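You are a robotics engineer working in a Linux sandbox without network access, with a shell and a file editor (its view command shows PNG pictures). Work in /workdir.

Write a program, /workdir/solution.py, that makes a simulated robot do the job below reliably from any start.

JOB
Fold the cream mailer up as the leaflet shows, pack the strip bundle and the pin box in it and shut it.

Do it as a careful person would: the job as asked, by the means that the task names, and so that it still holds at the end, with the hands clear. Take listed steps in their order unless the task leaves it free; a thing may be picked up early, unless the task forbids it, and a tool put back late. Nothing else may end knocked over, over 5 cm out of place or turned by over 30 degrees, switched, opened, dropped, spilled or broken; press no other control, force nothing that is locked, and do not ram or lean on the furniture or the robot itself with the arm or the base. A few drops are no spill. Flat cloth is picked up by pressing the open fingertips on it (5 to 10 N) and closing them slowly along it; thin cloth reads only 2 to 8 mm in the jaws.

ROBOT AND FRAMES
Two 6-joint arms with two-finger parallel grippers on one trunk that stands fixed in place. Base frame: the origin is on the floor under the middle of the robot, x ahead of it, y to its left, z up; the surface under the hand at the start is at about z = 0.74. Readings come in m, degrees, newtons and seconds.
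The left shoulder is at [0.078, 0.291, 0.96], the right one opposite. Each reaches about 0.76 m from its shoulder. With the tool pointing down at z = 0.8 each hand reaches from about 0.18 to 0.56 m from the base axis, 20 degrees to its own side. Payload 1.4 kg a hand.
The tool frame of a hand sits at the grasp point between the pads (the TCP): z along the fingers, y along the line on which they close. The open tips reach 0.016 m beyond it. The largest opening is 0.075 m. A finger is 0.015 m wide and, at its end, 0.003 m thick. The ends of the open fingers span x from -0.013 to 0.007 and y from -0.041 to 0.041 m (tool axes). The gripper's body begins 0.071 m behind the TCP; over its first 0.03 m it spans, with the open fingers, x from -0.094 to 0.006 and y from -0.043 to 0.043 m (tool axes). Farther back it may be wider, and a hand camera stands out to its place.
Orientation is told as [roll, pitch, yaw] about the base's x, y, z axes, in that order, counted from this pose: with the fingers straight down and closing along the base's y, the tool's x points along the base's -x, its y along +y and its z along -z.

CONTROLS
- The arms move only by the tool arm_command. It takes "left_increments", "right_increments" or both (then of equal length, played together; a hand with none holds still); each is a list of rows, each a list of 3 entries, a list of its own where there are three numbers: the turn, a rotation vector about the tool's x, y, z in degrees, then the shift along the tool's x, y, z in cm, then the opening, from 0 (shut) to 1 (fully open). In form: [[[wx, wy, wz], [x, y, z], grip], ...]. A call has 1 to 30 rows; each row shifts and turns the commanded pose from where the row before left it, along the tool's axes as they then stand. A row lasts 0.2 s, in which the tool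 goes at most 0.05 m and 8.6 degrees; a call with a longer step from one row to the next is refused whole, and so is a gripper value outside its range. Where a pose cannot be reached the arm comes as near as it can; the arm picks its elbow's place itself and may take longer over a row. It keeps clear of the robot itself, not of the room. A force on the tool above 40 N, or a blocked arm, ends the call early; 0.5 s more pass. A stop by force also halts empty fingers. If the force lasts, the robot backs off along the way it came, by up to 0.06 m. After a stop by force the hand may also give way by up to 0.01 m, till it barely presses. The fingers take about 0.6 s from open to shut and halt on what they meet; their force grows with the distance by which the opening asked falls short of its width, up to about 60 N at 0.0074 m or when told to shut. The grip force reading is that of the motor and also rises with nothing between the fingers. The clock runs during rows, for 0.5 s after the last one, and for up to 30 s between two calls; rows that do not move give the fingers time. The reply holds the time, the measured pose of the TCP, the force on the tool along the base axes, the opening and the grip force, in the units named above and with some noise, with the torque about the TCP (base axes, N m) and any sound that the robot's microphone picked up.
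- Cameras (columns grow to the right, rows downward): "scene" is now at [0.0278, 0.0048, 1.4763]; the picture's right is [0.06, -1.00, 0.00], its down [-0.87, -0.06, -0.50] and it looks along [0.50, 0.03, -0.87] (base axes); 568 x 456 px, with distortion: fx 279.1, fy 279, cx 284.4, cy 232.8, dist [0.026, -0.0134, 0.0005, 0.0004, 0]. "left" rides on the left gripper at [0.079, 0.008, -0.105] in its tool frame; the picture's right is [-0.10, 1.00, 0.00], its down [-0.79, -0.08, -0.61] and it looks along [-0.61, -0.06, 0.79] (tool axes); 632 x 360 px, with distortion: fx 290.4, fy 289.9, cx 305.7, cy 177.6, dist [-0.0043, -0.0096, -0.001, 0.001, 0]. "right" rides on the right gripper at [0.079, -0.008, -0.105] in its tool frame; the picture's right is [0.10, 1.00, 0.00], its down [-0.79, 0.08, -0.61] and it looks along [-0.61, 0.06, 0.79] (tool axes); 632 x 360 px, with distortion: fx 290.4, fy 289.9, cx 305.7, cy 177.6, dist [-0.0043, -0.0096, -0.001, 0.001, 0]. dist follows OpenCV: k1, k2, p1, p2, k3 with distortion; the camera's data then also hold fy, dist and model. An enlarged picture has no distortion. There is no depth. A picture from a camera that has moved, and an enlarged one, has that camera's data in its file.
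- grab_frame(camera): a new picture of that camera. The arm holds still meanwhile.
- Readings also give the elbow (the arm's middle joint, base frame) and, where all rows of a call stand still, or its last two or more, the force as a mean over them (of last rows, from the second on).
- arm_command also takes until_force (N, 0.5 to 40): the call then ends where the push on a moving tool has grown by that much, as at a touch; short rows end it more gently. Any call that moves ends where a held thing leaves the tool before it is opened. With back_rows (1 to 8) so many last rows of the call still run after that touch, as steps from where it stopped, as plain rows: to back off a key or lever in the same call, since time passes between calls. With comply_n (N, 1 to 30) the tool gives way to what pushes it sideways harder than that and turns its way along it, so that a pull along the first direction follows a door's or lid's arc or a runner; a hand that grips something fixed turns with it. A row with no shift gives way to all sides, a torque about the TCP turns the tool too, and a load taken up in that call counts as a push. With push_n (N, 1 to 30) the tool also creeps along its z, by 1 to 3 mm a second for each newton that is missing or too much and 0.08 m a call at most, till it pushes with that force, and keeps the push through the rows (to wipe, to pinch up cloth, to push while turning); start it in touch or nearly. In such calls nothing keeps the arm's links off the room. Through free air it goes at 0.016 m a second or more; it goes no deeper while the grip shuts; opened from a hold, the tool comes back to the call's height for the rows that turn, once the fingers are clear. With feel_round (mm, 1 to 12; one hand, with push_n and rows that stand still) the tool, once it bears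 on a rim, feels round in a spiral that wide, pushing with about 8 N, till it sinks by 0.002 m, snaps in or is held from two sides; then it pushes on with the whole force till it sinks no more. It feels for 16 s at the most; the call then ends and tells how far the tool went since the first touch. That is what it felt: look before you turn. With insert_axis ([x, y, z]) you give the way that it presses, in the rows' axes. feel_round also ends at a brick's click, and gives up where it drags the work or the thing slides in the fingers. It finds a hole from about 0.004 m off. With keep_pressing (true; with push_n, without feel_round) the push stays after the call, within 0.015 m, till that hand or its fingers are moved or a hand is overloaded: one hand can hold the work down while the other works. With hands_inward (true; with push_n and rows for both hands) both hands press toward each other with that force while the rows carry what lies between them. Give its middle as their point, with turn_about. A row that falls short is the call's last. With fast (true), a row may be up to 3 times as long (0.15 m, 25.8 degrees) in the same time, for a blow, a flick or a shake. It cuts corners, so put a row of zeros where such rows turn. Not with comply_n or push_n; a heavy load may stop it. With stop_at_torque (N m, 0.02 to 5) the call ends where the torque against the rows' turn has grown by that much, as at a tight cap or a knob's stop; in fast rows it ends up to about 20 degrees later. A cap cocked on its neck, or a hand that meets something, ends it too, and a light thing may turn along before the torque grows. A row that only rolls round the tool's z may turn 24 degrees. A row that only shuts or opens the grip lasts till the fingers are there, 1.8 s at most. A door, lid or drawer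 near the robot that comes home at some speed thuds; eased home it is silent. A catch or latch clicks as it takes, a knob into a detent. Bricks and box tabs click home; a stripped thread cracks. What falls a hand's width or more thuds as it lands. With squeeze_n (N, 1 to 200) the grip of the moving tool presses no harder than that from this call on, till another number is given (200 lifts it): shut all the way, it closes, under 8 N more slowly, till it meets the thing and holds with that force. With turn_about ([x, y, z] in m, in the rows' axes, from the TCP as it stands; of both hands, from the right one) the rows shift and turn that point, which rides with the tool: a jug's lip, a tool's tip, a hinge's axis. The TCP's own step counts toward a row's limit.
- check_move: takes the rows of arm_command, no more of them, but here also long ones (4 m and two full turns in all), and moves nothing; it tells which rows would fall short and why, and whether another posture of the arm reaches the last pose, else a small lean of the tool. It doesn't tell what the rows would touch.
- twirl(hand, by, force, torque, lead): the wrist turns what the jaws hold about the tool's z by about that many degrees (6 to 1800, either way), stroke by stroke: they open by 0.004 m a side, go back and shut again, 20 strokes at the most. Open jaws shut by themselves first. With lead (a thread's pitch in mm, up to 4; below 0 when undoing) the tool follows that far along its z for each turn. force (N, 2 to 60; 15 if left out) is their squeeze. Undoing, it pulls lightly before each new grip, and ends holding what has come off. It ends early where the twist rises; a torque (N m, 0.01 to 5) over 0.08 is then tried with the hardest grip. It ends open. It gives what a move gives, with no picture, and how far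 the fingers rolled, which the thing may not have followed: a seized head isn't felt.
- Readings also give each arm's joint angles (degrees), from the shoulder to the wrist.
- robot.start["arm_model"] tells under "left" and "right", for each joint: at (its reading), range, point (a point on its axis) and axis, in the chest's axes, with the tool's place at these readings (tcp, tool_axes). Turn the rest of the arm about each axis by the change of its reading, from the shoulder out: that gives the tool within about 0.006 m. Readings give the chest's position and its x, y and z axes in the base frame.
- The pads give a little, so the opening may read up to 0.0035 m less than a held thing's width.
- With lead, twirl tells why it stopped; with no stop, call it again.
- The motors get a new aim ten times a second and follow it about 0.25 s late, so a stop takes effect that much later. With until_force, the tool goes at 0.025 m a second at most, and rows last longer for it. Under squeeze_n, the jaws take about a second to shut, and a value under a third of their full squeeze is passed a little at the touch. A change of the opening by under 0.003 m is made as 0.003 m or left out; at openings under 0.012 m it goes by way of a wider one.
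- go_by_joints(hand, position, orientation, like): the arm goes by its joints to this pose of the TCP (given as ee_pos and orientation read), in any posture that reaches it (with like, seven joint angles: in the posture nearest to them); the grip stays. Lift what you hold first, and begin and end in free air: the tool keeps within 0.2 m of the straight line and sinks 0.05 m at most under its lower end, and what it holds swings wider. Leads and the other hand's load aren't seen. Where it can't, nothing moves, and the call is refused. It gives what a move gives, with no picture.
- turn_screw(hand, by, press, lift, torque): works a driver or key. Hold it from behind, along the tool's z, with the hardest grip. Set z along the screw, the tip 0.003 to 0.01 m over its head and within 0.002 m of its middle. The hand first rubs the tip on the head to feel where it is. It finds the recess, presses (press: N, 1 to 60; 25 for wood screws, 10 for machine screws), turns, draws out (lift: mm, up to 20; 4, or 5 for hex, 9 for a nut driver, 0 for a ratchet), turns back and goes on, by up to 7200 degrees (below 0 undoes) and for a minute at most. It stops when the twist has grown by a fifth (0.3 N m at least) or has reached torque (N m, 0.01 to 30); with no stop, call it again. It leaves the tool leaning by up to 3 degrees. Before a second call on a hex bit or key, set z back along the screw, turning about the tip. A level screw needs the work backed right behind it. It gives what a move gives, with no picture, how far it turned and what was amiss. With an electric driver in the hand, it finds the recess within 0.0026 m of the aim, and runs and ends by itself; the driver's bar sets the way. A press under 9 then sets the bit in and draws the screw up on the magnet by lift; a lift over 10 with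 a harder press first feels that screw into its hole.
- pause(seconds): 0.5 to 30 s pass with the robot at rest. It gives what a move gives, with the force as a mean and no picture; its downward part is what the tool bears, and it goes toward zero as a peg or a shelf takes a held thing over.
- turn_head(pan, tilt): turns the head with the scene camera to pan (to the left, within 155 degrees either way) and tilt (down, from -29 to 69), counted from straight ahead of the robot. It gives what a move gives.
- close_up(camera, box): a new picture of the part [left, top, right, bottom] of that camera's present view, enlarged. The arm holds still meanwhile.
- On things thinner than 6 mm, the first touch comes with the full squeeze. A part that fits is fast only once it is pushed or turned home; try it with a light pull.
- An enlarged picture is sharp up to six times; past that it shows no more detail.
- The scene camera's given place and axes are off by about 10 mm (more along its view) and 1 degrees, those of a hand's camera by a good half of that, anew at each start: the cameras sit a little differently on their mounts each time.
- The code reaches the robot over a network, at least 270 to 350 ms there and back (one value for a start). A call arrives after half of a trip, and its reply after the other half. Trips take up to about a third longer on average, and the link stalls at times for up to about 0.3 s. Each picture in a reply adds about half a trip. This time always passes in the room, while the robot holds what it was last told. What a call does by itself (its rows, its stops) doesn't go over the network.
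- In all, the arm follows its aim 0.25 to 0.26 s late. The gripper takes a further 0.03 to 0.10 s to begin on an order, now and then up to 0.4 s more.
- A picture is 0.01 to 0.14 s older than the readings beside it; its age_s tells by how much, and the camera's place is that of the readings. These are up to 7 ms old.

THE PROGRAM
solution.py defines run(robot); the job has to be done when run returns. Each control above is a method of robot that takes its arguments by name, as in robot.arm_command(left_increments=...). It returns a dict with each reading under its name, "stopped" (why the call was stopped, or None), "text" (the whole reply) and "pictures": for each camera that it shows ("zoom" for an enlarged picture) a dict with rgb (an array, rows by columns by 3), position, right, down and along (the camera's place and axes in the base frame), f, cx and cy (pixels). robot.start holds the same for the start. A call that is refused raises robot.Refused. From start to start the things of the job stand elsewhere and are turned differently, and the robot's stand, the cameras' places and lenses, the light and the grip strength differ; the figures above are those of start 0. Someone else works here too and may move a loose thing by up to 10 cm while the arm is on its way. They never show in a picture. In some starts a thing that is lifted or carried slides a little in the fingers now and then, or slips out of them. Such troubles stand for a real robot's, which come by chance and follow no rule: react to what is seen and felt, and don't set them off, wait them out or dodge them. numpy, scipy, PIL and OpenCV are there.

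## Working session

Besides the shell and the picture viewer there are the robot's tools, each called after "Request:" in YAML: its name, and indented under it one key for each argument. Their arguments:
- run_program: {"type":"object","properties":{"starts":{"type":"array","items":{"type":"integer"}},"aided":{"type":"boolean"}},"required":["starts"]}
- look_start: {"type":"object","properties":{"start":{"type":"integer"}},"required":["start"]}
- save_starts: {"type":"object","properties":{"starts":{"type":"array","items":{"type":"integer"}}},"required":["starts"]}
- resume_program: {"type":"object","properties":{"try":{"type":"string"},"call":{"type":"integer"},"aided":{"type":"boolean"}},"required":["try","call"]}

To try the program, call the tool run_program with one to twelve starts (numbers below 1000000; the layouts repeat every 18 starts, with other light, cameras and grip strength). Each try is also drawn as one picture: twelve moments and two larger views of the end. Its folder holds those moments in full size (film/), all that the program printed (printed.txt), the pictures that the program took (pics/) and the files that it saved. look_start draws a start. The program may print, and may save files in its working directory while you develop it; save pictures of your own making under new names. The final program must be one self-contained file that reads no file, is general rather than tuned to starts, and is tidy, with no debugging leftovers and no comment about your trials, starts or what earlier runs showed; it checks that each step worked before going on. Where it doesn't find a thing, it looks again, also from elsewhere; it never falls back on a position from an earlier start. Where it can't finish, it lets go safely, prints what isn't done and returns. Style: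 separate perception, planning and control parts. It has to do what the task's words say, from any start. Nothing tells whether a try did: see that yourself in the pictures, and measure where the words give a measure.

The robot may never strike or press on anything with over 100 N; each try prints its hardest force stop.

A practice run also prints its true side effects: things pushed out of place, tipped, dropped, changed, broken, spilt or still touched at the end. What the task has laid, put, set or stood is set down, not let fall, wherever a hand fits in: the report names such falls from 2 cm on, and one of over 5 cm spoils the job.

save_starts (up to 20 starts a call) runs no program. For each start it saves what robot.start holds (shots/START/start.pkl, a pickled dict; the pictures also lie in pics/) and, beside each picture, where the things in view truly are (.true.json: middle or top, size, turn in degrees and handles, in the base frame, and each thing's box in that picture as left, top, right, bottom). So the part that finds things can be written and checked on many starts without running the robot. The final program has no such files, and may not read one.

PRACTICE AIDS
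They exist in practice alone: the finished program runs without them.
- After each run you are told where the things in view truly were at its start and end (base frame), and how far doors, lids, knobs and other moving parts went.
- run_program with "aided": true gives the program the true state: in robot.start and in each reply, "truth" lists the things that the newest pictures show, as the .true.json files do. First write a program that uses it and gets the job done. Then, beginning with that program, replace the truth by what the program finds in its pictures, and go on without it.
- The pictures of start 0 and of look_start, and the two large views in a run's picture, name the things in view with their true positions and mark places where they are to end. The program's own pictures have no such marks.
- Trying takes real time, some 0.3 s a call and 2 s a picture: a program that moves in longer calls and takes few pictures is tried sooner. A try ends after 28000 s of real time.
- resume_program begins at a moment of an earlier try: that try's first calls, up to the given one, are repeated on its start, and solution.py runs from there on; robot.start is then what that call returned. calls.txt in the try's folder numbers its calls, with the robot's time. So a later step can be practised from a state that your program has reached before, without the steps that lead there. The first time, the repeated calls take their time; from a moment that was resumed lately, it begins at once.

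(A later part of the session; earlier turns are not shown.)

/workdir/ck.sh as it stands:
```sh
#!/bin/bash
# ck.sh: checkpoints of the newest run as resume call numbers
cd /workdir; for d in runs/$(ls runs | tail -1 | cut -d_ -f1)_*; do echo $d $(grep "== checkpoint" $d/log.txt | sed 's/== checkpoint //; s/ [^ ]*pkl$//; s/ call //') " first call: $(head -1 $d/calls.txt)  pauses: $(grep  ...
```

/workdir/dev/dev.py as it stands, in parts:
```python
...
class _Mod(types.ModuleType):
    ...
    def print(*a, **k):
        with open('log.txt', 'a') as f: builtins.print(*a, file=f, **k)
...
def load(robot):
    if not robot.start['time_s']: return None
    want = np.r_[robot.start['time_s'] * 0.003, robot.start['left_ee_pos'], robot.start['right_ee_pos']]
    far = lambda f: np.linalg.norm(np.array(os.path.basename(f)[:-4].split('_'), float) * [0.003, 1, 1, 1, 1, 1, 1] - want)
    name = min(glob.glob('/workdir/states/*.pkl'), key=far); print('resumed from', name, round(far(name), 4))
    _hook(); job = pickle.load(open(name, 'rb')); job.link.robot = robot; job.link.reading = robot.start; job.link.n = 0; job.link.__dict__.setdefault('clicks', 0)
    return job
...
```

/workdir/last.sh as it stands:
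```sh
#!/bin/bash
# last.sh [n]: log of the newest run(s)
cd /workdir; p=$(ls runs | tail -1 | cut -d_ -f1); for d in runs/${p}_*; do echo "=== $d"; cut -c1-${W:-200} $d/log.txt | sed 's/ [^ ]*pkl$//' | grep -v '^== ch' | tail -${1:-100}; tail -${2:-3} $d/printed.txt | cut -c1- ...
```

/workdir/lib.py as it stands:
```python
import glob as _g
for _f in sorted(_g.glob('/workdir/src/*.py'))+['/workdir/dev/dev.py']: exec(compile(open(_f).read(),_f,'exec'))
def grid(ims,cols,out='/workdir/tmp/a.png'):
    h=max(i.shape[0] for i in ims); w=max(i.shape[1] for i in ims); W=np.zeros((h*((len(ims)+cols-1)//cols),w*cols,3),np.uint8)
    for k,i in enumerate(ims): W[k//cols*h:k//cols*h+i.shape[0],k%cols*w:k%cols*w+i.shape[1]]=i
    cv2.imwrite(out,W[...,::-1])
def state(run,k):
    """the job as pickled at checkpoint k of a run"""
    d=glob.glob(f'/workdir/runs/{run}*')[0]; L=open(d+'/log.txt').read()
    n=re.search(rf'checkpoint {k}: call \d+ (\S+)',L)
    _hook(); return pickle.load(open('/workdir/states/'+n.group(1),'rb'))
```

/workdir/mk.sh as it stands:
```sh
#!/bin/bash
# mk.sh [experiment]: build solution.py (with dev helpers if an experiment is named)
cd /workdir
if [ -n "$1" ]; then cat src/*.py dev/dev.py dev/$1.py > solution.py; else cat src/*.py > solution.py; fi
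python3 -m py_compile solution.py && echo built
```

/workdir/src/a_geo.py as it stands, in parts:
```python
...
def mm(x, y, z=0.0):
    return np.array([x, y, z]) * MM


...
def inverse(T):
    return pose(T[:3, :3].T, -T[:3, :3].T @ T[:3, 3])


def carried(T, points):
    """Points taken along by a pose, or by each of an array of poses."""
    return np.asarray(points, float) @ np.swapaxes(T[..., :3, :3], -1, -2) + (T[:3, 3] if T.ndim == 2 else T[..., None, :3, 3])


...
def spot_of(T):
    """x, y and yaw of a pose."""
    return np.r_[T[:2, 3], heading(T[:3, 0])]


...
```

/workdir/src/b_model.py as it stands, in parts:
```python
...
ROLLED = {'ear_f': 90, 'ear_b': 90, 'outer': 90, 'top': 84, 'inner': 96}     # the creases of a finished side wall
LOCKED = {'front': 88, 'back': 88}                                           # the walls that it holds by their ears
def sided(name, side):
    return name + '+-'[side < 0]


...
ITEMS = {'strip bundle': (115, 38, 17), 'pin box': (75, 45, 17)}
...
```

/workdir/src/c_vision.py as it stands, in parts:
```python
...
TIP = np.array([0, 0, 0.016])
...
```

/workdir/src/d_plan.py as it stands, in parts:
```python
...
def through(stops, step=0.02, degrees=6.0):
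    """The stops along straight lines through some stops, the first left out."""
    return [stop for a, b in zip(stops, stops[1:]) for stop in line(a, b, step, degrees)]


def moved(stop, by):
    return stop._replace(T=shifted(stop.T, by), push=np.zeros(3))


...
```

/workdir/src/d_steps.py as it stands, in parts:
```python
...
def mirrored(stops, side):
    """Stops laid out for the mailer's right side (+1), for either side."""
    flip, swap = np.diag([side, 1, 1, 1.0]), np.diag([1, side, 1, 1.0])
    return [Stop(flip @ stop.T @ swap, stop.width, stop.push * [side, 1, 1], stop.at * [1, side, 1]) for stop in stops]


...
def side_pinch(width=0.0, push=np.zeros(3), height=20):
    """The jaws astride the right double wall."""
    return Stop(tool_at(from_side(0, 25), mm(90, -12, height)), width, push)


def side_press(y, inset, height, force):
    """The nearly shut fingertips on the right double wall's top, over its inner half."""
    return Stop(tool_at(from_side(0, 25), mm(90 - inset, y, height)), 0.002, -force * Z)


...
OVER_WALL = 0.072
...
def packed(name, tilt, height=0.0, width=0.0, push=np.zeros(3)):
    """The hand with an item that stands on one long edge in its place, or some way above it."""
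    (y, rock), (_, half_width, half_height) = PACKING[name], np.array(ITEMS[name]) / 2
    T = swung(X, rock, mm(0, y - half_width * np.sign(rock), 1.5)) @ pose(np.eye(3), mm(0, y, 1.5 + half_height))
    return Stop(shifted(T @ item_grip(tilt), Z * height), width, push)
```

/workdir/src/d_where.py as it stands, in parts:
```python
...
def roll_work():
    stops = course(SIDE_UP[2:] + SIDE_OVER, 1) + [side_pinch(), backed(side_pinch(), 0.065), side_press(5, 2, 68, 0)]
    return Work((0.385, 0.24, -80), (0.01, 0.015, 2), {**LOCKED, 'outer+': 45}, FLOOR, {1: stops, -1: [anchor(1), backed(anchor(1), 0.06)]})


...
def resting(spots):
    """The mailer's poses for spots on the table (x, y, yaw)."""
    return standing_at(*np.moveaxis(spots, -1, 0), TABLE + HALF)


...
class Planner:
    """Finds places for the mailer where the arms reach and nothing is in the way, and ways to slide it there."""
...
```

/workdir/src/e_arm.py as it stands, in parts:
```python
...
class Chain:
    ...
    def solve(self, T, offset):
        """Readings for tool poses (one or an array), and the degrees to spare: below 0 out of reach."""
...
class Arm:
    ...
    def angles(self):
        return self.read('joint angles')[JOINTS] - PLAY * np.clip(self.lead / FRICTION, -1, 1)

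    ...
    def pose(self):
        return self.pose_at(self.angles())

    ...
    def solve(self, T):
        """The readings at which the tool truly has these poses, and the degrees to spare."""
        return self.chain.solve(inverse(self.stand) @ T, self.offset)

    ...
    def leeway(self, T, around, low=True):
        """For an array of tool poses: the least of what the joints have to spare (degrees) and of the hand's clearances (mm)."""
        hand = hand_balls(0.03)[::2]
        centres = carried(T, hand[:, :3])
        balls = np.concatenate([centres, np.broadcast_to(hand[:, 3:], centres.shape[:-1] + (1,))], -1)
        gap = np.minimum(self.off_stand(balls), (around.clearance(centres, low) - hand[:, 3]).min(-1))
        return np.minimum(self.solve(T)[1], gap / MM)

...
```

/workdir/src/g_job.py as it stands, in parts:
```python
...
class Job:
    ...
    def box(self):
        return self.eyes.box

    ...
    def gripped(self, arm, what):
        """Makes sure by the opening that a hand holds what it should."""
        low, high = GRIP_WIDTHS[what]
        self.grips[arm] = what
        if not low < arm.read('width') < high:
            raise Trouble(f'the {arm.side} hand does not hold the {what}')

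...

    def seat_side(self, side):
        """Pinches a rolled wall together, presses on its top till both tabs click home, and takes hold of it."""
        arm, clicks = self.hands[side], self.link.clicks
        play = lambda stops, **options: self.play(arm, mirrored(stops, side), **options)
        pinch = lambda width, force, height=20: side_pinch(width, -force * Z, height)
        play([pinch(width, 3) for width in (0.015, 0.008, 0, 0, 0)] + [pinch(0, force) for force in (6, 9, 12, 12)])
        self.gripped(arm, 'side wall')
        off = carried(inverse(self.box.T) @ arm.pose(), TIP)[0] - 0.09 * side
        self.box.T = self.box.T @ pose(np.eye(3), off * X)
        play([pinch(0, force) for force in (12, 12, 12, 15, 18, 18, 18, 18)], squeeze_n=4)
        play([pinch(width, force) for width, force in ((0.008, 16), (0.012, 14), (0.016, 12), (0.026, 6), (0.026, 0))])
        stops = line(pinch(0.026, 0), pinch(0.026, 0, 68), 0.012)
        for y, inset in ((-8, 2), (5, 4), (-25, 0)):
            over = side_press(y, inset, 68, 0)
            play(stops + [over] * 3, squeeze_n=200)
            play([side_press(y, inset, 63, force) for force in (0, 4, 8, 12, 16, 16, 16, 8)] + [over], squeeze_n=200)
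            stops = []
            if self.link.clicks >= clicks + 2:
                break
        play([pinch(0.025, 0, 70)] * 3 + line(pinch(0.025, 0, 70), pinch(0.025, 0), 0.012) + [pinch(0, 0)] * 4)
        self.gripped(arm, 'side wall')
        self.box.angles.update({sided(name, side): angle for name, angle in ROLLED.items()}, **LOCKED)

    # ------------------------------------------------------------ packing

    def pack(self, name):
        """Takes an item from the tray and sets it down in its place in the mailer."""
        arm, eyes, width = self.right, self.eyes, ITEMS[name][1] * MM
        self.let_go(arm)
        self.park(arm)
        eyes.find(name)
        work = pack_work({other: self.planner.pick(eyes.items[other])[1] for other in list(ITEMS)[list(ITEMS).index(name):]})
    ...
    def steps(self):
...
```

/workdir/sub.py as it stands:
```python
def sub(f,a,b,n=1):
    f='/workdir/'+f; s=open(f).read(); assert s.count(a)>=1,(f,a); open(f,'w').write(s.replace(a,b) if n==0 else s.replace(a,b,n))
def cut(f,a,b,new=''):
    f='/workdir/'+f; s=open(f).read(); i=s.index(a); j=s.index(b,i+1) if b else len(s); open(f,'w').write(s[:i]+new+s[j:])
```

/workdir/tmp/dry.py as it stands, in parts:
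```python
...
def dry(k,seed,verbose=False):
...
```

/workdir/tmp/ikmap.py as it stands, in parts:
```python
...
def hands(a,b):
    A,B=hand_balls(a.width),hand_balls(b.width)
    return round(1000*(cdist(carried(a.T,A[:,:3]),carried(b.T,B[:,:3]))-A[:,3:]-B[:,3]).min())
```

Request:
resume_program:
  try: "064_start2"
  call: 155
  aided: true

```text
start 2: the program ran to its end; ended at 395 s after 15 calls; force stops 0; side effects: kit box front is still touched; picture: runs/071_start2/film.png
truly, at the start (base frame, m): cream mailer middle [0.408, 0.201, 0.741], turned 61.0 degrees; strip bundle middle [0.37, -0.144, 0.756], turned 113.0 degrees; cream mailer inside top [0.404, 0.203, 0.743], turned 61.0 degrees; pin box middle [0.453, -0.108, 0.756], turned 106.0 degrees; cream mailer back wall middle [0.333, 0.244, 0.741], turned to -0.0 degrees (shut 90.0, open 0.0); cream mailer left back ear middle [0.278, 0.143, 0.741], turned to 0.0 degrees (shut 90.0, open 0.0); cream mailer left outer wall middle [0.347, 0.094, 0.741], turned to -0.0 degrees (shut 90.0, open 0.0); cream mailer left wall top middle [0.331, 0.066, 0.741], turned to 0.0 degrees (shut 90.0, open 0.0); cream mailer front wall middle [0.482, 0.159, 0.741], turned to 0.0 degrees (shut 90.0, open 0.0); cream mailer lid middle [0.259, 0.285, 0.741], turned to -0.0 degrees (shut 90.0, open 0.0); cream mailer left front ear middle [0.425, 0.06, 0.741], turned to -0.0 degrees (shut 90.0, open 0.0); cream mailer left lid wing middle [0.208, 0.195, 0.741], turned to 0.0 degrees (shut 90.0, open 0.0); cream mailer left inner wall middle [0.315, 0.037, 0.741], turned to 0.0 degrees (shut 90.0, open 0.0); cream mailer right back ear middle [0.39, 0.343, 0.741], turned to 0.0 degrees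 (shut 90.0, open 0.0); cream mailer right outer wall middle [0.468, 0.308, 0.741], turned to -0.0 degrees (shut 90.0, open 0.0); cream mailer right lid wing middle [0.31, 0.376, 0.741], turned to 0.0 degrees (shut 90.0, open 0.0)
truly, at the end (base frame, m): cream mailer middle [0.398, 0.24, 0.741], turned -79.0 degrees; strip bundle middle [0.37, -0.144, 0.756], turned 113.0 degrees; cream mailer inside top [0.402, 0.24, 0.743], turned -79.0 degrees; cream mailer right front ear middle [0.384, 0.145, 0.771], turned to 89.5 degrees (shut 90.0, open 0.0); cream mailer right outer wall middle [0.416, 0.148, 0.771], turned to 89.5 degrees (shut 90.0, open 0.0); cream mailer right inner wall middle [0.415, 0.155, 0.772], turned to 96.2 degrees (shut 90.0, open 0.0); cream mailer right wall top middle [0.416, 0.151, 0.801], turned to 83.1 degrees (shut 90.0, open 0.0); cream mailer left front ear middle [0.319, 0.341, 0.77], turned to 0.2 degrees (shut 90.0, open 0.0); cream mailer front wall middle [0.341, 0.228, 0.771], turned to 87.8 degrees (shut 90.0, open 0.0); cream mailer right back ear middle [0.448, 0.158, 0.771], turned to 89.5 degrees (shut 90.0, open 0.0); cream mailer left outer wall middle [0.374, 0.36, 0.742], turned to 0.7 degrees (shut 90.0, open 0.0); cream mailer left wall top middle [0.367, 0.392, 0.742], turned to 1.3 degrees (shut 90.0, open 0.0); cream mailer back wall middle [0.454, 0.251, 0.771], turned to 87.9 degrees (shut 90.0, open 0.0); cream mailer right lid wing middle [0.474, 0.149, 0.856], turned to 1.4 degrees (shut 90.0, open 0.0); cream mailer left back ear middle [0.435, 0.364, 0.77], turned to -7.5 degrees (shut 90.0, open 0.0); cream mailer left inner wall middle [0.361, 0.424, 0.743], turned to 0.2 degrees (shut 90.0, open 0.0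)
truly, parts that move: cream mailer back wall turns from 90 (shut) to 0 (open) degrees: -0 at the start, -0 to 87.9 on the way, 87.9 at the end; cream mailer left back ear turns from 90 (shut) to 0 (open) degrees: 0 at the start, -7.5 to 0 on the way, -7.5 at the end; cream mailer left outer wall turns from 90 (shut) to 0 (open) degrees: -0 at the start, -0 to 2.7 on the way, 0.7 at the end; cream mailer left wall top turns from 90 (shut) to 0 (open) degrees: 0 at the start, 0 to 4.1 on the way, 1.3 at the end; cream mailer front wall turns from 90 (shut) to 0 (open) degrees: 0 at the start, 0 to 89.9 on the way, 87.8 at the end; cream mailer lid turns from 90 (shut) to 0 (open) degrees: -0 at the start, -0 to -0 on the way, -0 at the end; cream mailer left front ear turns from 90 (shut) to 0 (open) degrees: -0 at the start, -0 to 0.2 on the way, 0.2 at the end; cream mailer left lid wing turns from 90 (shut) to 0 (open) degrees: 0 at the start, 0 to 0 on the way, -0 at the end
```

```bash
cd /workdir && W=200 ./last.sh 62
```

```text
=== runs/071_start2
resumed from /workdir/states/356.2_0.3315_0.3204_0.7785_0.3786_0.1085_0.8109.pkl 0.0003
  2 r stand_ba miss [-0.9 -0.7 -4.7] [-0.1  0.4  0.2] F [ 5.2  3.1 -3.3] w 0.0 g 45.9 front=90 back=86 ear_b+=92 wing+=2 ear_b-=-8 | [0.396, 0.267, 0.741] -80.0 t0
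  5  look r 254/364 184/302 moved 3 err [ 0.7  1.  -0.5]  | 
  6 l roll_sid miss [ 0.8 -2.8  2.5] [ 0.3 -0.  -0.5] F [-5.  -5.9  6.6] w 0.002 g 59.1 front=90 back=85 ear_f+=95 ear_b-=-8 outer-=3 top-=4 | [0.397, 0.268, 0.757] -80.0 t7
  7 r roll_sid miss [-0.5  0.7 -0.7] [ 0.  -0.4 -0.1] F [-2.1 -2.8  2.7] w 0.004 g 0.0 front=90 back=85 ear_f+=95 ear_b-=-8 outer-=3 top-=4 | [0.396, 0.268, 0.757] -80.0 t7
     place [0.38, 0.223, -79.914] 2 strain 0
   # 11 stopped in row 30 (right hand): the held thing left the tool; the commanded pose is now the measured one
 12 r roll_sid miss [-2.2  4.8  2.4] [1.2 0.5 0.2] F [-6.4 -9.9  4.5] w 0.0208 g 11.8 front=88 back=85 ear_f+=89 ear_b+=90 outer+=89 top+=94 inner+=67 wing+=1 ear_b-=-8 outer-=1 top-=1 | [0.399, 0.24,
[[-1.24 -1.1   1.23 -1.19 -0.41 -0.71  0.2 ]
 [ 0.    0.    0.    0.    0.    0.    0.11]
 [ 0.    0.    0.    0.    0.    0.    0.  ]
 [ 0.    0.    0.    0.    0.    0.    0.  ]
 [ 0.    0.    0.    0.    0.    0.    0.  ]
 [ 1.52  2.12 -0.68  1.32 -0.79  0.94  0.  ]
 [ 1.53  2.12 -0.66  1.3  -0.77  0.95  0.  ]
 [ 1.53  2.12 -0.64  1.28 -0.76  0.96  0.  ]
 [-0.    0.    0.    0.    0.    0.    0.  ]]
time_s: 390.2
right_ee_pos: [0.3831, 0.1525, 0.7827]
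right_orientation: [5.3, -24.1, 7.2]
right_wrist_force: [2.1, 4.8, 11.6]
right_torque: [-0.52, 0.25, 0.02]
right_width: 0.0085
right_gripper_force: 58.5
right_joint angles: [55.5, 62.9, 0.0, 54.3, 42.2, 104.1, 44.7]
right_elbow: [0.2041, -0.0901, 1.0801]
right joints allow a turn about the tool's z of: [70.0, -60.0]
chest position: [-0.0002, 0.0001, 0.9601]
chest axes: [[1.0, 0.0, 0.0001], [0.0, 1.0, 0.0], [-0.0001, 0.0, 1.0]]
head pan, tilt: [12.0, 59.9]
 13 r <lambda> miss [-2.1  3.9  1.5] [0.7 0.2 0.9] F [ 2.1  4.8 11.6] w 0.0085 g 58.5 front=88 back=85 ear_f+=90 ear_b+=90 outer+=90 top+=72 inner+=108 wing+=1 ear_b-=-8 top-=1 | [0.399, 0.241, 0.742]
   # 14 heard: click, click
[[ 1.37  1.01 -0.23  1.11  0.52  0.74  0.  ]
 [-0.    0.   -0.    0.    0.    0.    0.  ]
 [ 0.    0.    0.    0.    0.    0.    0.  ]
 [ 1.58  2.09 -0.64  1.24 -0.75  0.99  0.  ]
 [ 1.58  2.09 -0.62  1.22 -0.74  0.99  0.  ]
 [-0.    0.   -0.    0.    0.    0.    0.  ]
 [-0.    0.    0.    0.    0.    0.    0.  ]
 [ 0.   -0.    0.    0.    0.    0.    0.  ]]
time_s: 392.6
right_ee_pos: [0.3743, 0.1523, 0.7606]
right_orientation: [3.2, -22.5, 7.7]
right_wrist_force: [1.6, 1.0, 12.9]
right_mean force: [1.51, 0.88, 12.72]
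right_torque: [-0.11, 0.17, 0.02]
right_width: 0.0095
right_gripper_force: 5.4
right_joint angles: [56.4, 66.5, 0.0, 51.9, 43.9, 104.4, 45.8]
right_elbow: [0.2051, -0.082, 1.065]
right joints allow a turn about the tool's z of: [70.0, -20.0]
chest position: [-0.0002, 0.0001, 0.9601]
chest axes: [[1.0, 0.0, 0.0001], [0.0, 1.0, 0.0], [-0.0001, 0.0, 1.0]]
head pan, tilt: [12.0, 59.9]
heard: click, click
 14 r <lambda> miss [ -9.8  -3.5 -20.6] [-1.4  1.7  0.3] F [ 1.6  1.  12.9] w 0.0095 g 5.4 front=88 back=88 ear_f+=90 ear_b+=90 outer+=90 top+=84 inner+=97 wing+=1 ear_b-=-8 top-=1 | [0.398, 0.24, 0.7
```

```bash
cd /workdir && cat > tmp/e.py <<'EOF'
from sub import *
cut('src/g_job.py',"    def seat_side(self, side):","    # ------------------------------------------------------------ packing",'''    def seat_side(self, side):
        """Pinches a rolled wall together and strokes it down till both tabs click home; if they do not, presses on its top."""
        arm, clicks = self.hands[side], self.link.clicks + 2
        play = lambda stops, **options: self.play(arm, mirrored(stops, side), **options)
        pinch = lambda width, force, height=20: side_pinch(width, -force * Z, height)
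        for squeeze in (4, 6):
            if self.link.clicks < clicks:
                play([pinch(width, 3) for width in (0.015, 0.008, 0, 0, 0)] + [pinch(0, force) for force in (6, 9, 12, 12)])
                self.gripped(arm, 'side wall')
                self.box.T = self.box.T @ pose(np.eye(3), X * (carried(inverse(self.box.T) @ arm.pose(), TIP)[0] - 0.09 * side))
                play([pinch(0, force) for force in (12, 12, 12, 15, 18, 18, 18, 18)], squeeze_n=squeeze)
                play([pinch(0.015, force) for force in (15, 12, 8, 4, 0)] + [pinch(0.015, 0, 28)] * 2, squeeze_n=200)
        for y, inset in ((-8, 2), (5, 4)):
            if self.link.clicks < clicks:
                over, astride = side_press(y, inset, 74, 0), [pinch(0.026, 0, 28), pinch(0.026, 0, 74)]
                play(astride[:1] + through(astride, 0.012) + astride[1:] * 2 + [over] * 3
                     + [side_press(y, inset, 63, force) for force in (0, 0, 4, 8, 12, 16, 16, 16, 8, 0)] + [over] * 2 + astride[1:] * 3 + through(astride[::-1], 0.012))
        play([pinch(0.015, 0)] + [pinch(0, 0)] * 4)
        self.gripped(arm, 'side wall')
        self.box.angles.update({sided(name, side): angle for name, angle in ROLLED.items()}, **LOCKED)

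''')
sub('src/d_where.py',"side_press(5, 2, 68, 0)]","side_press(-8, 2, 74, 0)]")
EOF
python3 tmp/e.py; cat > dev/s1.py <<'EOF'
def run(robot):
    steps(robot, 99, verbose=(7,9,12,15), fix=False)
EOF
./mk.sh s1
```

```text
built
```

Request:
resume_program:
  try: "064_start2"
  call: 155
  aided: true

```text
start 2: the program ran to its end; ended at 567 s after 79 calls; force stops 0; side effects: kit pins is still touched; picture: runs/072_start2/film.png
truly, at the start (base frame, m): cream mailer middle [0.408, 0.201, 0.741], turned 61.0 degrees; strip bundle middle [0.37, -0.144, 0.756], turned 113.0 degrees; cream mailer inside top [0.404, 0.203, 0.743], turned 61.0 degrees; pin box middle [0.453, -0.108, 0.756], turned 106.0 degrees; cream mailer back wall middle [0.333, 0.244, 0.741], turned to -0.0 degrees (shut 90.0, open 0.0); cream mailer left back ear middle [0.278, 0.143, 0.741], turned to 0.0 degrees (shut 90.0, open 0.0); cream mailer left outer wall middle [0.347, 0.094, 0.741], turned to -0.0 degrees (shut 90.0, open 0.0); cream mailer left wall top middle [0.331, 0.066, 0.741], turned to 0.0 degrees (shut 90.0, open 0.0); cream mailer front wall middle [0.482, 0.159, 0.741], turned to 0.0 degrees (shut 90.0, open 0.0); cream mailer lid middle [0.259, 0.285, 0.741], turned to -0.0 degrees (shut 90.0, open 0.0); cream mailer left front ear middle [0.425, 0.06, 0.741], turned to -0.0 degrees (shut 90.0, open 0.0); cream mailer left lid wing middle [0.208, 0.195, 0.741], turned to 0.0 degrees (shut 90.0, open 0.0); cream mailer left inner wall middle [0.315, 0.037, 0.741], turned to 0.0 degrees (shut 90.0, open 0.0); cream mailer right back ear middle [0.39, 0.343, 0.741], turned to 0.0 degrees (shut 90.0, open 0.0); cream mailer right outer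 wall middle [0.468, 0.308, 0.741], turned to -0.0 degrees (shut 90.0, open 0.0); cream mailer right lid wing middle [0.31, 0.376, 0.741], turned to 0.0 degrees (shut 90.0, open 0.0)
truly, at the end (base frame, m): cream mailer middle [0.424, 0.177, 0.741], turned -95.0 degrees; strip bundle middle [0.455, 0.173, 0.751], turned 85.0 degrees; cream mailer inside top [0.428, 0.177, 0.743], turned -95.0 degrees; pin box middle [0.36, 0.015, 0.828], turned 84.0 degrees; cream mailer right wall top middle [0.416, 0.087, 0.801], turned to 78.6 degrees (shut 90.0, open 0.0); cream mailer right front ear middle [0.384, 0.09, 0.77], turned to 89.5 degrees (shut 90.0, open 0.0); cream mailer right outer wall middle [0.416, 0.084, 0.771], turned to 89.6 degrees (shut 90.0, open 0.0); cream mailer right inner wall middle [0.416, 0.091, 0.773], turned to 100.6 degrees (shut 90.0, open 0.0); cream mailer right lid wing middle [0.47, 0.069, 0.856], turned to 1.3 degrees (shut 90.0, open 0.0); cream mailer right back ear middle [0.448, 0.085, 0.77], turned to 89.5 degrees (shut 90.0, open 0.0); black order tray middle [0.412, -0.128, 0.745], turned 110.0 degrees; cream mailer front wall middle [0.367, 0.182, 0.771], turned to 89.2 degrees (shut 90.0, open 0.0); cream mailer lid middle [0.48, 0.173, 0.855], turned to 2.4 degrees (shut 90.0, open 0.0); cream mailer back wall middle [0.481, 0.173, 0.771], turned to 89.1 degrees (shut 90.0, open 0.0); cream mailer tuck flap middle [0.477, 0.173, 0.936], turned to 1.0 degrees (shut 90.0, open 0.0); cream mailer left wall top middle [0.431, 0.267, 0.801], turned to 82.7 degrees (shut 90.0, open 0.0)
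truly, parts that move: cream mailer back wall turns from 90 (shut) to 0 (open) degrees: -0 at the start, -0 to 89.1 on the way, 89.1 at the end; cream mailer left back ear turns from 90 (shut) to 0 (open) degrees: 0 at the start, -7.5 to 156.9 on the way, 89.5 at the end; cream mailer left outer wall turns from 90 (shut) to 0 (open) degrees: -0 at the start, -0 to 90.3 on the way, 89.6 at the end; cream mailer left wall top turns from 90 (shut) to 0 (open) degrees: 0 at the start, 0 to 98.5 on the way, 82.7 at the end; cream mailer front wall turns from 90 (shut) to 0 (open) degrees: 0 at the start, 0 to 89.9 on the way, 89.2 at the end; cream mailer lid turns from 90 (shut) to 0 (open) degrees: -0 at the start, -0 to 3.4 on the way, 2.4 at the end; cream mailer left front ear turns from 90 (shut) to 0 (open) degrees: -0 at the start, -0 to 168.8 on the way, 89.5 at the end; cream mailer left lid wing turns from 90 (shut) to 0 (open) degrees: 0 at the start, 0 to 0 on the way, -0 at the end
```

```bash
cd /workdir && W=200 ./last.sh 100; ./ck.sh
```

```text
=== runs/072_start2
resumed from /workdir/states/356.2_0.3315_0.3204_0.7785_0.3786_0.1085_0.8109.pkl 0.0003
--- 7 roll the right wall  t=356
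  2 r stand_ba miss [-2.1 -0.5 -5.8] [-0.3  0.7  0.1] F [ 2.3  2.  -1.8] w 0.0 g 45.9 front=90 back=86 ear_b+=92 wing+=2 ear_b-=-8 | [0.396, 0.267, 0.741] -80.0 t0
  5  look r 256/365 177/300 moved 2 err [ 0.8 -1.7  1. ]  | 
  6 l roll_sid miss [ 1.5 -0.7  2. ] [ 0.5 -0.3 -0.7] F [-3.3 -4.3  6.1] w 0.002 g 59.1 front=90 back=85 ear_f+=95 ear_b-=-8 outer-=3 top-=4 | [0.397, 0.27, 0.757] -80.0 t7
  7 r roll_sid miss [-1.2  0.4 -1.5] [-0.2 -0.4  0.1] F [-4.7 -2.8  2.4] w 0.004 g 0.1 front=90 back=85 ear_f+=95 ear_b-=-8 outer-=3 top-=4 | [0.397, 0.27, 0.757] -80.0 t7
     place [0.383, 0.23, -79.908] 0 strain 0
 11 r roll_sid miss [-3.3  0.5 -4.4] [-0.1  0.4  0.2] F [-2.8 -3.7  2. ] w 0.0208 g 0.9 front=87 back=84 ear_f+=89 ear_b+=89 outer+=89 top+=76 inner+=94 wing+=2 ear_b-=-8 top-=1 | [0.404, 0.246, 0.741
 12 r <lambda> miss [-4.9  1.6 -7. ] [0.1 0.6 0.6] F [2.5 6.8 9.3] w 0.0083 g 59.0 front=87 back=84 ear_f+=90 ear_b+=90 outer+=90 top+=67 inner+=113 wing+=2 ear_b-=-8 top-=1 | [0.404, 0.246, 0.742] -7
   # 13 heard: click, click
 13 r <lambda> miss [ -7.7  -3.  -16.6] [-1.1  1.6  0.5] F [ 1.  -0.4 14.1] w 0.0095 g 5.2 front=87 back=88 ear_f+=90 ear_b+=90 outer+=90 top+=81 inner+=100 wing+=1 ear_b-=-8 top-=1 | [0.404, 0.246, 0
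 14 r <lambda> miss [-1.4 -1.6 -5. ] [-0.3  0.2 -0.2] F [-3.5 -5.2 -1.5] w 0.0155 g 0.1 front=88 back=88 ear_f+=90 ear_b+=90 outer+=90 top+=79 inner+=100 wing+=1 ear_b-=-8 top-=1 | [0.404, 0.245, 0.74
 15 r <lambda> miss [ 0.4 -0.5 -3.8] [ 0.  -0.3 -0.2] F [-1.2 -2.1  2. ] w 0.0085 g 58.8 front=88 back=88 ear_f+=90 ear_b+=90 outer+=90 top+=79 inner+=101 wing+=1 ear_b-=-7 top-=1 | [0.404, 0.245, 0.7
--- 8 fold the left ears in  t=397
     place [0.415, 0.2, -95.0] 0 strain 0
 20  look - 238/352 moved 10 err [ 0.2 -1.8  0.7]  | 
 24  look l 290/329 50/87 moved 4 err [1.1 1.2 2.4] ear_b-=-7(-7) back=91(nan) | 
 29  look l 313/341 116/164 moved 5 err [0.5 0.8 0. ] ear_b-=92(92) back=91(nan) | inner+=96(101)
 32  look l 291/324 165/217 moved 3 err [ 0.4 -1.2 -0.1] ear_f-=-0(0) front=88(88) | inner+=96(101)
 37  look l 295/325 201/244 moved 3 err [ 0.4 -0.2  0.6] ear_f-=100(99) front=89(88) | inner+=96(101)
--- 9 roll the left wall  t=460
 41  look l 301/338 274/321 moved 4 err [ 0.5  1.9 -0.8]  | inner+=96(101)
 42 r roll_sid miss [-0.1  0.1 -2.9] [-0.4 -0.2  0.3] F [0.4 1.1 0.3] w 0.0085 g 59.0 front=88 back=88 lid=3 ear_f+=90 ear_b+=90 outer+=90 top+=79 inner+=101 wing+=1 top-=1 | [0.434, 0.21, 0.753] -94.
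 43 l roll_sid miss [-2.  -2.6 -2.1] [ 0.  -0.1 -0.4] F [-1.3  0.2  1.9] w 0.004 g 0.0 front=88 back=88 ear_f+=90 ear_b+=90 outer+=90 top+=79 inner+=101 wing+=1 ear_f-=99 top-=1 | [0.434, 0.21, 0.753]
 47 l roll_sid miss [-3.8 -5.9  2.1] [-1.2  0.6 -0.1] F [-2.6  2.4 13. ] w 0.0235 g 16.9 front=88 ear_f+=90 ear_b+=90 outer+=90 top+=79 inner+=101 ear_f-=92 ear_b-=90 outer-=90 top-=98 inner-=60 | [0.
 48 l <lambda> miss [-4.  -3.1  0.6] [-0.2  0.5 -0.9] F [-2.2 -0.4 16.6] w 0.0085 g 58.2 front=88 ear_f+=90 ear_b+=90 outer+=90 top+=79 inner+=101 ear_f-=90 ear_b-=90 outer-=90 top-=72 inner-=108 | [0
   # 49 heard: click, click
 49 l <lambda> miss [-13.6   1.6 -15.3] [ 1.2  2.4 -0.3] F [4.4 0.9 8.9] w 0.0095 g 4.6 front=88 ear_f+=90 ear_b+=90 outer+=90 top+=79 inner+=101 wing+=1 ear_f-=90 ear_b-=90 outer-=90 top-=83 inner-=9
 50 l <lambda> miss [-4.1  0.6 -2.5] [1.1 0.2 0.3] F [-0.5  1.2 -3.5] w 0.0145 g 0.0 front=88 ear_f+=90 ear_b+=90 outer+=90 top+=79 inner+=101 ear_f-=90 ear_b-=90 outer-=90 top-=83 inner-=96 | [0.439,
 51 l <lambda> miss [-1.7  0.8 -2.2] [ 1.1 -0.1  0.2] F [-0.4  1.   3.5] w 0.0088 g 59.3 front=88 ear_f+=90 ear_b+=90 outer+=90 top+=79 inner+=101 ear_f-=90 ear_b-=90 outer-=90 top-=84 inner-=97 | [0.
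--- 10 pack the strip bundle  t=491
 55  find strip bundle 1 [  0.36  -0.15 115.  ] (5, 3, 0, 3)
     place [0.4, 0.17, -97.0] 0 strain 0
 57  look - 182/323 moved 6 err [0.6 2.9 1.8]  | top+=84(79)
 61  find strip bundle 1 [  0.36  -0.16 113.  ] (5, -2, 0, 1)
 66  look - 206/368 moved 2 err [0.8 3.6 1.5]  | top+=84(79)
--- 11 pack the pin box  t=540
 71  find pin box 1 [  0.44  -0.12 108.  ] (2, 3, 0, 3)
     place [0.4, 0.17, -97.0] 0 strain 0
 73  find pin box 1 [  0.44  -0.12 106.  ] (3, -1, 0, 1)
 78  look - 204/365 moved 14 err [0.7 1.6 3.5]  | top+=84(79)
TROUBLE the right arm does not reach ['steps:1911', 'pack:1728', 'play:1453', 'follow:1288', 'orders:1281']
     front=89 back=89 lid=2 tuck=1 ear_f+=90 ear_b+=90 outer+=90 top+=79 inner+=101 wing+=1 top-=83 | [0.424, 0.177, 0.741] -95.0 t0 [0.075, 0.0442]
runs/072_start2 7:16 8:38 9:52 10:69  first call: 1 3.1 s arm_command  pauses: 114 126 130 143 151 155 171 181 189 193 207 224 
```

```bash
cd /workdir && cat > tmp/wp.py <<'EOF'
from lib import *
job=state('072',10); R=job.right; S=job.eyes.around
print(spot_of(job.box.T))
for spot in [(.4,.17,-97),(.412,.17,-95),(.39,.14,-97),(.38,.17,-97),(.39,.17,-105),(.39,.17,-90),(.37,.2,-100)]:
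  o=[]
  for name in ITEMS:
   for tilt in (34,18):
    over=packed(name,tilt,OVER_WALL)
    st=[moved(over, mm(170, -20, 5)),over,packed(name,tilt),packed(name,tilt,.09)]
    T=resting(np.array(spot))@np.array([s.T for s in st]); q,sp=R.solve(T); o.append(sp.round().astype(int).tolist())
  print(spot,o,q[2].round(),job.left.leeway(resting(np.array(spot))@mirrored([side_pinch()],-1)[0].T,S).round())
EOF
python3 tmp/wp.py
```

```text
[  0.41   0.17 -97.19]
(0.4, 0.17, -97) [[55, 56, 60, 52], [68, -6, 5, -10], [56, 12, 22, 7], [39, -53, -41, -57]] [ 52.  84.  13.  69.  71. -25.] 41.0
(0.412, 0.17, -95) [[59, 49, 58, 45], [68, -10, 0, -14], [55, 1, 11, -3], [36, -62, -50, -66]] [ 51.  84.  13.  70.  70. -28.] 43.0
(0.39, 0.14, -97) [[48, 74, 66, 72], [63, 25, 35, 20], [55, 39, 51, 35], [42, -24, -12, -28]] [ 51.  84.  13.  70.  70. -26.] 39.0
(0.38, 0.17, -97) [[51, 67, 63, 63], [68, 4, 15, 0], [57, 25, 36, 21], [42, -40, -29, -45]] [ 54.  84.  13.  69.  71. -24.] 36.0
(0.39, 0.17, -105) [[51, 60, 61, 56], [67, -8, 3, -12], [61, 28, 38, 24], [47, -41, -30, -45]] [ 53.  84.  13.  67.  73. -16.] 42.0
(0.39, 0.17, -90) [[57, 62, 61, 58], [69, 5, 15, 1], [53, 8, 19, 4], [35, -51, -40, -55]] [ 53.  84.  13.  71.  69. -32.] 36.0
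(0.37, 0.2, -100) [[55, 47, 55, 43], [66, -20, -10, -24], [60, 12, 23, 8], [44, -56, -45, -60]] [ 56.  84.  13.  67.  72. -18.] 34.0
```

```bash
cd /workdir && cat > tmp/wp.py <<'EOF'
import sys; sys.path.insert(0,'tmp')
from dry import *
w=Planner.way
def way(s,m,goal,stops,step=.012):
    r=w(s,m,goal,stops,step); print(spot_of(m.T),len(r),[spot_of(T).round(2).tolist() for T in r[len(r)//4::len(r)//4]]); return r
Planner.way=way
for k in (0,4): print(dry(k,0)[1])
ims=[]
for k in (0,4,10,15,16,17):
    im=np.array(pickle.load(open(f'shots/{k}/start.pkl','rb'))['pictures']['scene']['rgb']); ims.append(im)
grid(ims,3)
EOF
python3 tmp/wp.py | cut -c1-150
```

```text
[  0.31   0.16 -86.  ] 188 [[0.29, 0.17, -94.69], [0.34, 0.1, -33.78], [0.39, 0.11, 21.89]]
[  0.29   0.17 -97.26] 157 [[0.29, 0.15, -93.75], [0.33, 0.12, -36.74], [0.37, 0.15, 14.23], [0.36, 0.27, 3.16]]
[   0.28    0.16 -101.05] 164 [[0.28, 0.17, -92.97], [0.33, 0.1, -42.83], [0.38, 0.1, 3.28]]
[   0.27    0.17 -101.24] 159 [[0.31, 0.15, -86.16], [0.35, 0.09, -39.62], [0.37, 0.1, 2.16], [0.36, 0.26, 3.72]]
[  0.3    0.17 -96.14] 157 [[0.29, 0.16, -88.97], [0.34, 0.1, -41.36], [0.38, 0.11, 3.25], [0.36, 0.27, 3.16]]
[  0.28   0.17 -96.42] 163 [[0.3, 0.18, -98.18], [0.34, 0.1, -52.86], [0.37, 0.09, -3.08], [0.36, 0.26, 3.54]]
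[   0.29    0.18 -102.21] 172 [[0.29, 0.14, -95.77], [0.34, 0.11, -33.71], [0.38, 0.14, 18.36]]
[   0.29    0.16 -104.96] 172 [[0.28, 0.19, -92.37], [0.33, 0.1, -47.73], [0.37, 0.08, -5.21]]
[   0.28    0.19 -101.91] 156 [[0.29, 0.17, -89.79], [0.34, 0.1, -41.41], [0.37, 0.11, 1.89]]
[  0.28   0.19 -99.02] 152 [[0.3, 0.17, -87.78], [0.34, 0.1, -41.42], [0.37, 0.11, 0.73]]
[  0.29   0.19 -96.31] 193 [[0.3, 0.23, -110.02], [0.33, 0.12, -65.8], [0.36, 0.08, -10.32], [0.36, 0.27, 3.16]]
[   0.29    0.22 -108.16] 185 [[0.29, 0.19, -100.07], [0.33, 0.11, -36.28], [0.37, 0.12, 18.01], [0.36, 0.27, 3.16]]
FAIL 2 the blank does not slide lay_blank:163 [   0.28    0.21 -110.2 ]
[   0.33    0.28 -105.  ] 150 [[0.3, 0.26, -94.48], [0.33, 0.18, -47.64], [0.37, 0.15, -3.29], [0.36, 0.26, 0.07]]
[   0.3     0.28 -102.6 ] 169 [[0.27, 0.25, -89.97], [0.33, 0.18, -33.6], [0.39, 0.16, 12.35], [0.36, 0.26, -0.17]]
[   0.27    0.27 -100.8 ] 163 [[0.29, 0.27, -98.34], [0.33, 0.18, -47.84], [0.37, 0.13, 2.17], [0.36, 0.25, 0.72]]
[   0.28    0.28 -104.49] 157 [[0.29, 0.27, -97.91], [0.33, 0.18, -46.33], [0.37, 0.14, 1.73], [0.36, 0.26, -0.17]]
[   0.28    0.28 -105.59] 163 [[0.29, 0.26, -99.45], [0.34, 0.18, -46.02], [0.38, 0.14, 4.51], [0.36, 0.25, 0.86]]
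[   0.28    0.28 -107.23] 172 [[0.27, 0.24, -88.32], [0.34, 0.17, -31.11], [0.4, 0.16, 12.29]]
[   0.27    0.27 -101.88] 156 [[0.3, 0.25, -95.38], [0.34, 0.17, -43.21], [0.38, 0.15, 3.82]]
[   0.28    0.27 -103.15] 150 [[0.27, 0.26, -93.44], [0.33, 0.18, -49.2], [0.37, 0.14, -6.05], [0.36, 0.26, -0.03]]
[   0.27    0.27 -101.01] 150 [[0.29, 0.26, -93.36], [0.33, 0.17, -46.11], [0.37, 0.14, -1.03], [0.36, 0.26, 0.15]]
[   0.28    0.27 -100.64] 165 [[0.28, 0.24, -89.14], [0.34, 0.16, -36.66], [0.38, 0.14, 7.77], [0.36, 0.26, -0.17]]
[  0.27   0.27 -98.96] 158 [[0.29, 0.27, -96.88], [0.33, 0.18, -48.09], [0.37, 0.14, 0.34], [0.36, 0.26, 0.21]]
[   0.28    0.28 -102.7 ] 167 [[0.27, 0.25, -88.25], [0.33, 0.17, -33.39], [0.39, 0.14, 12.08], [0.36, 0.26, 1.2]]
FAIL 2 the blank does not slide lay_blank:163 [  0.27   0.27 -99.39]
```

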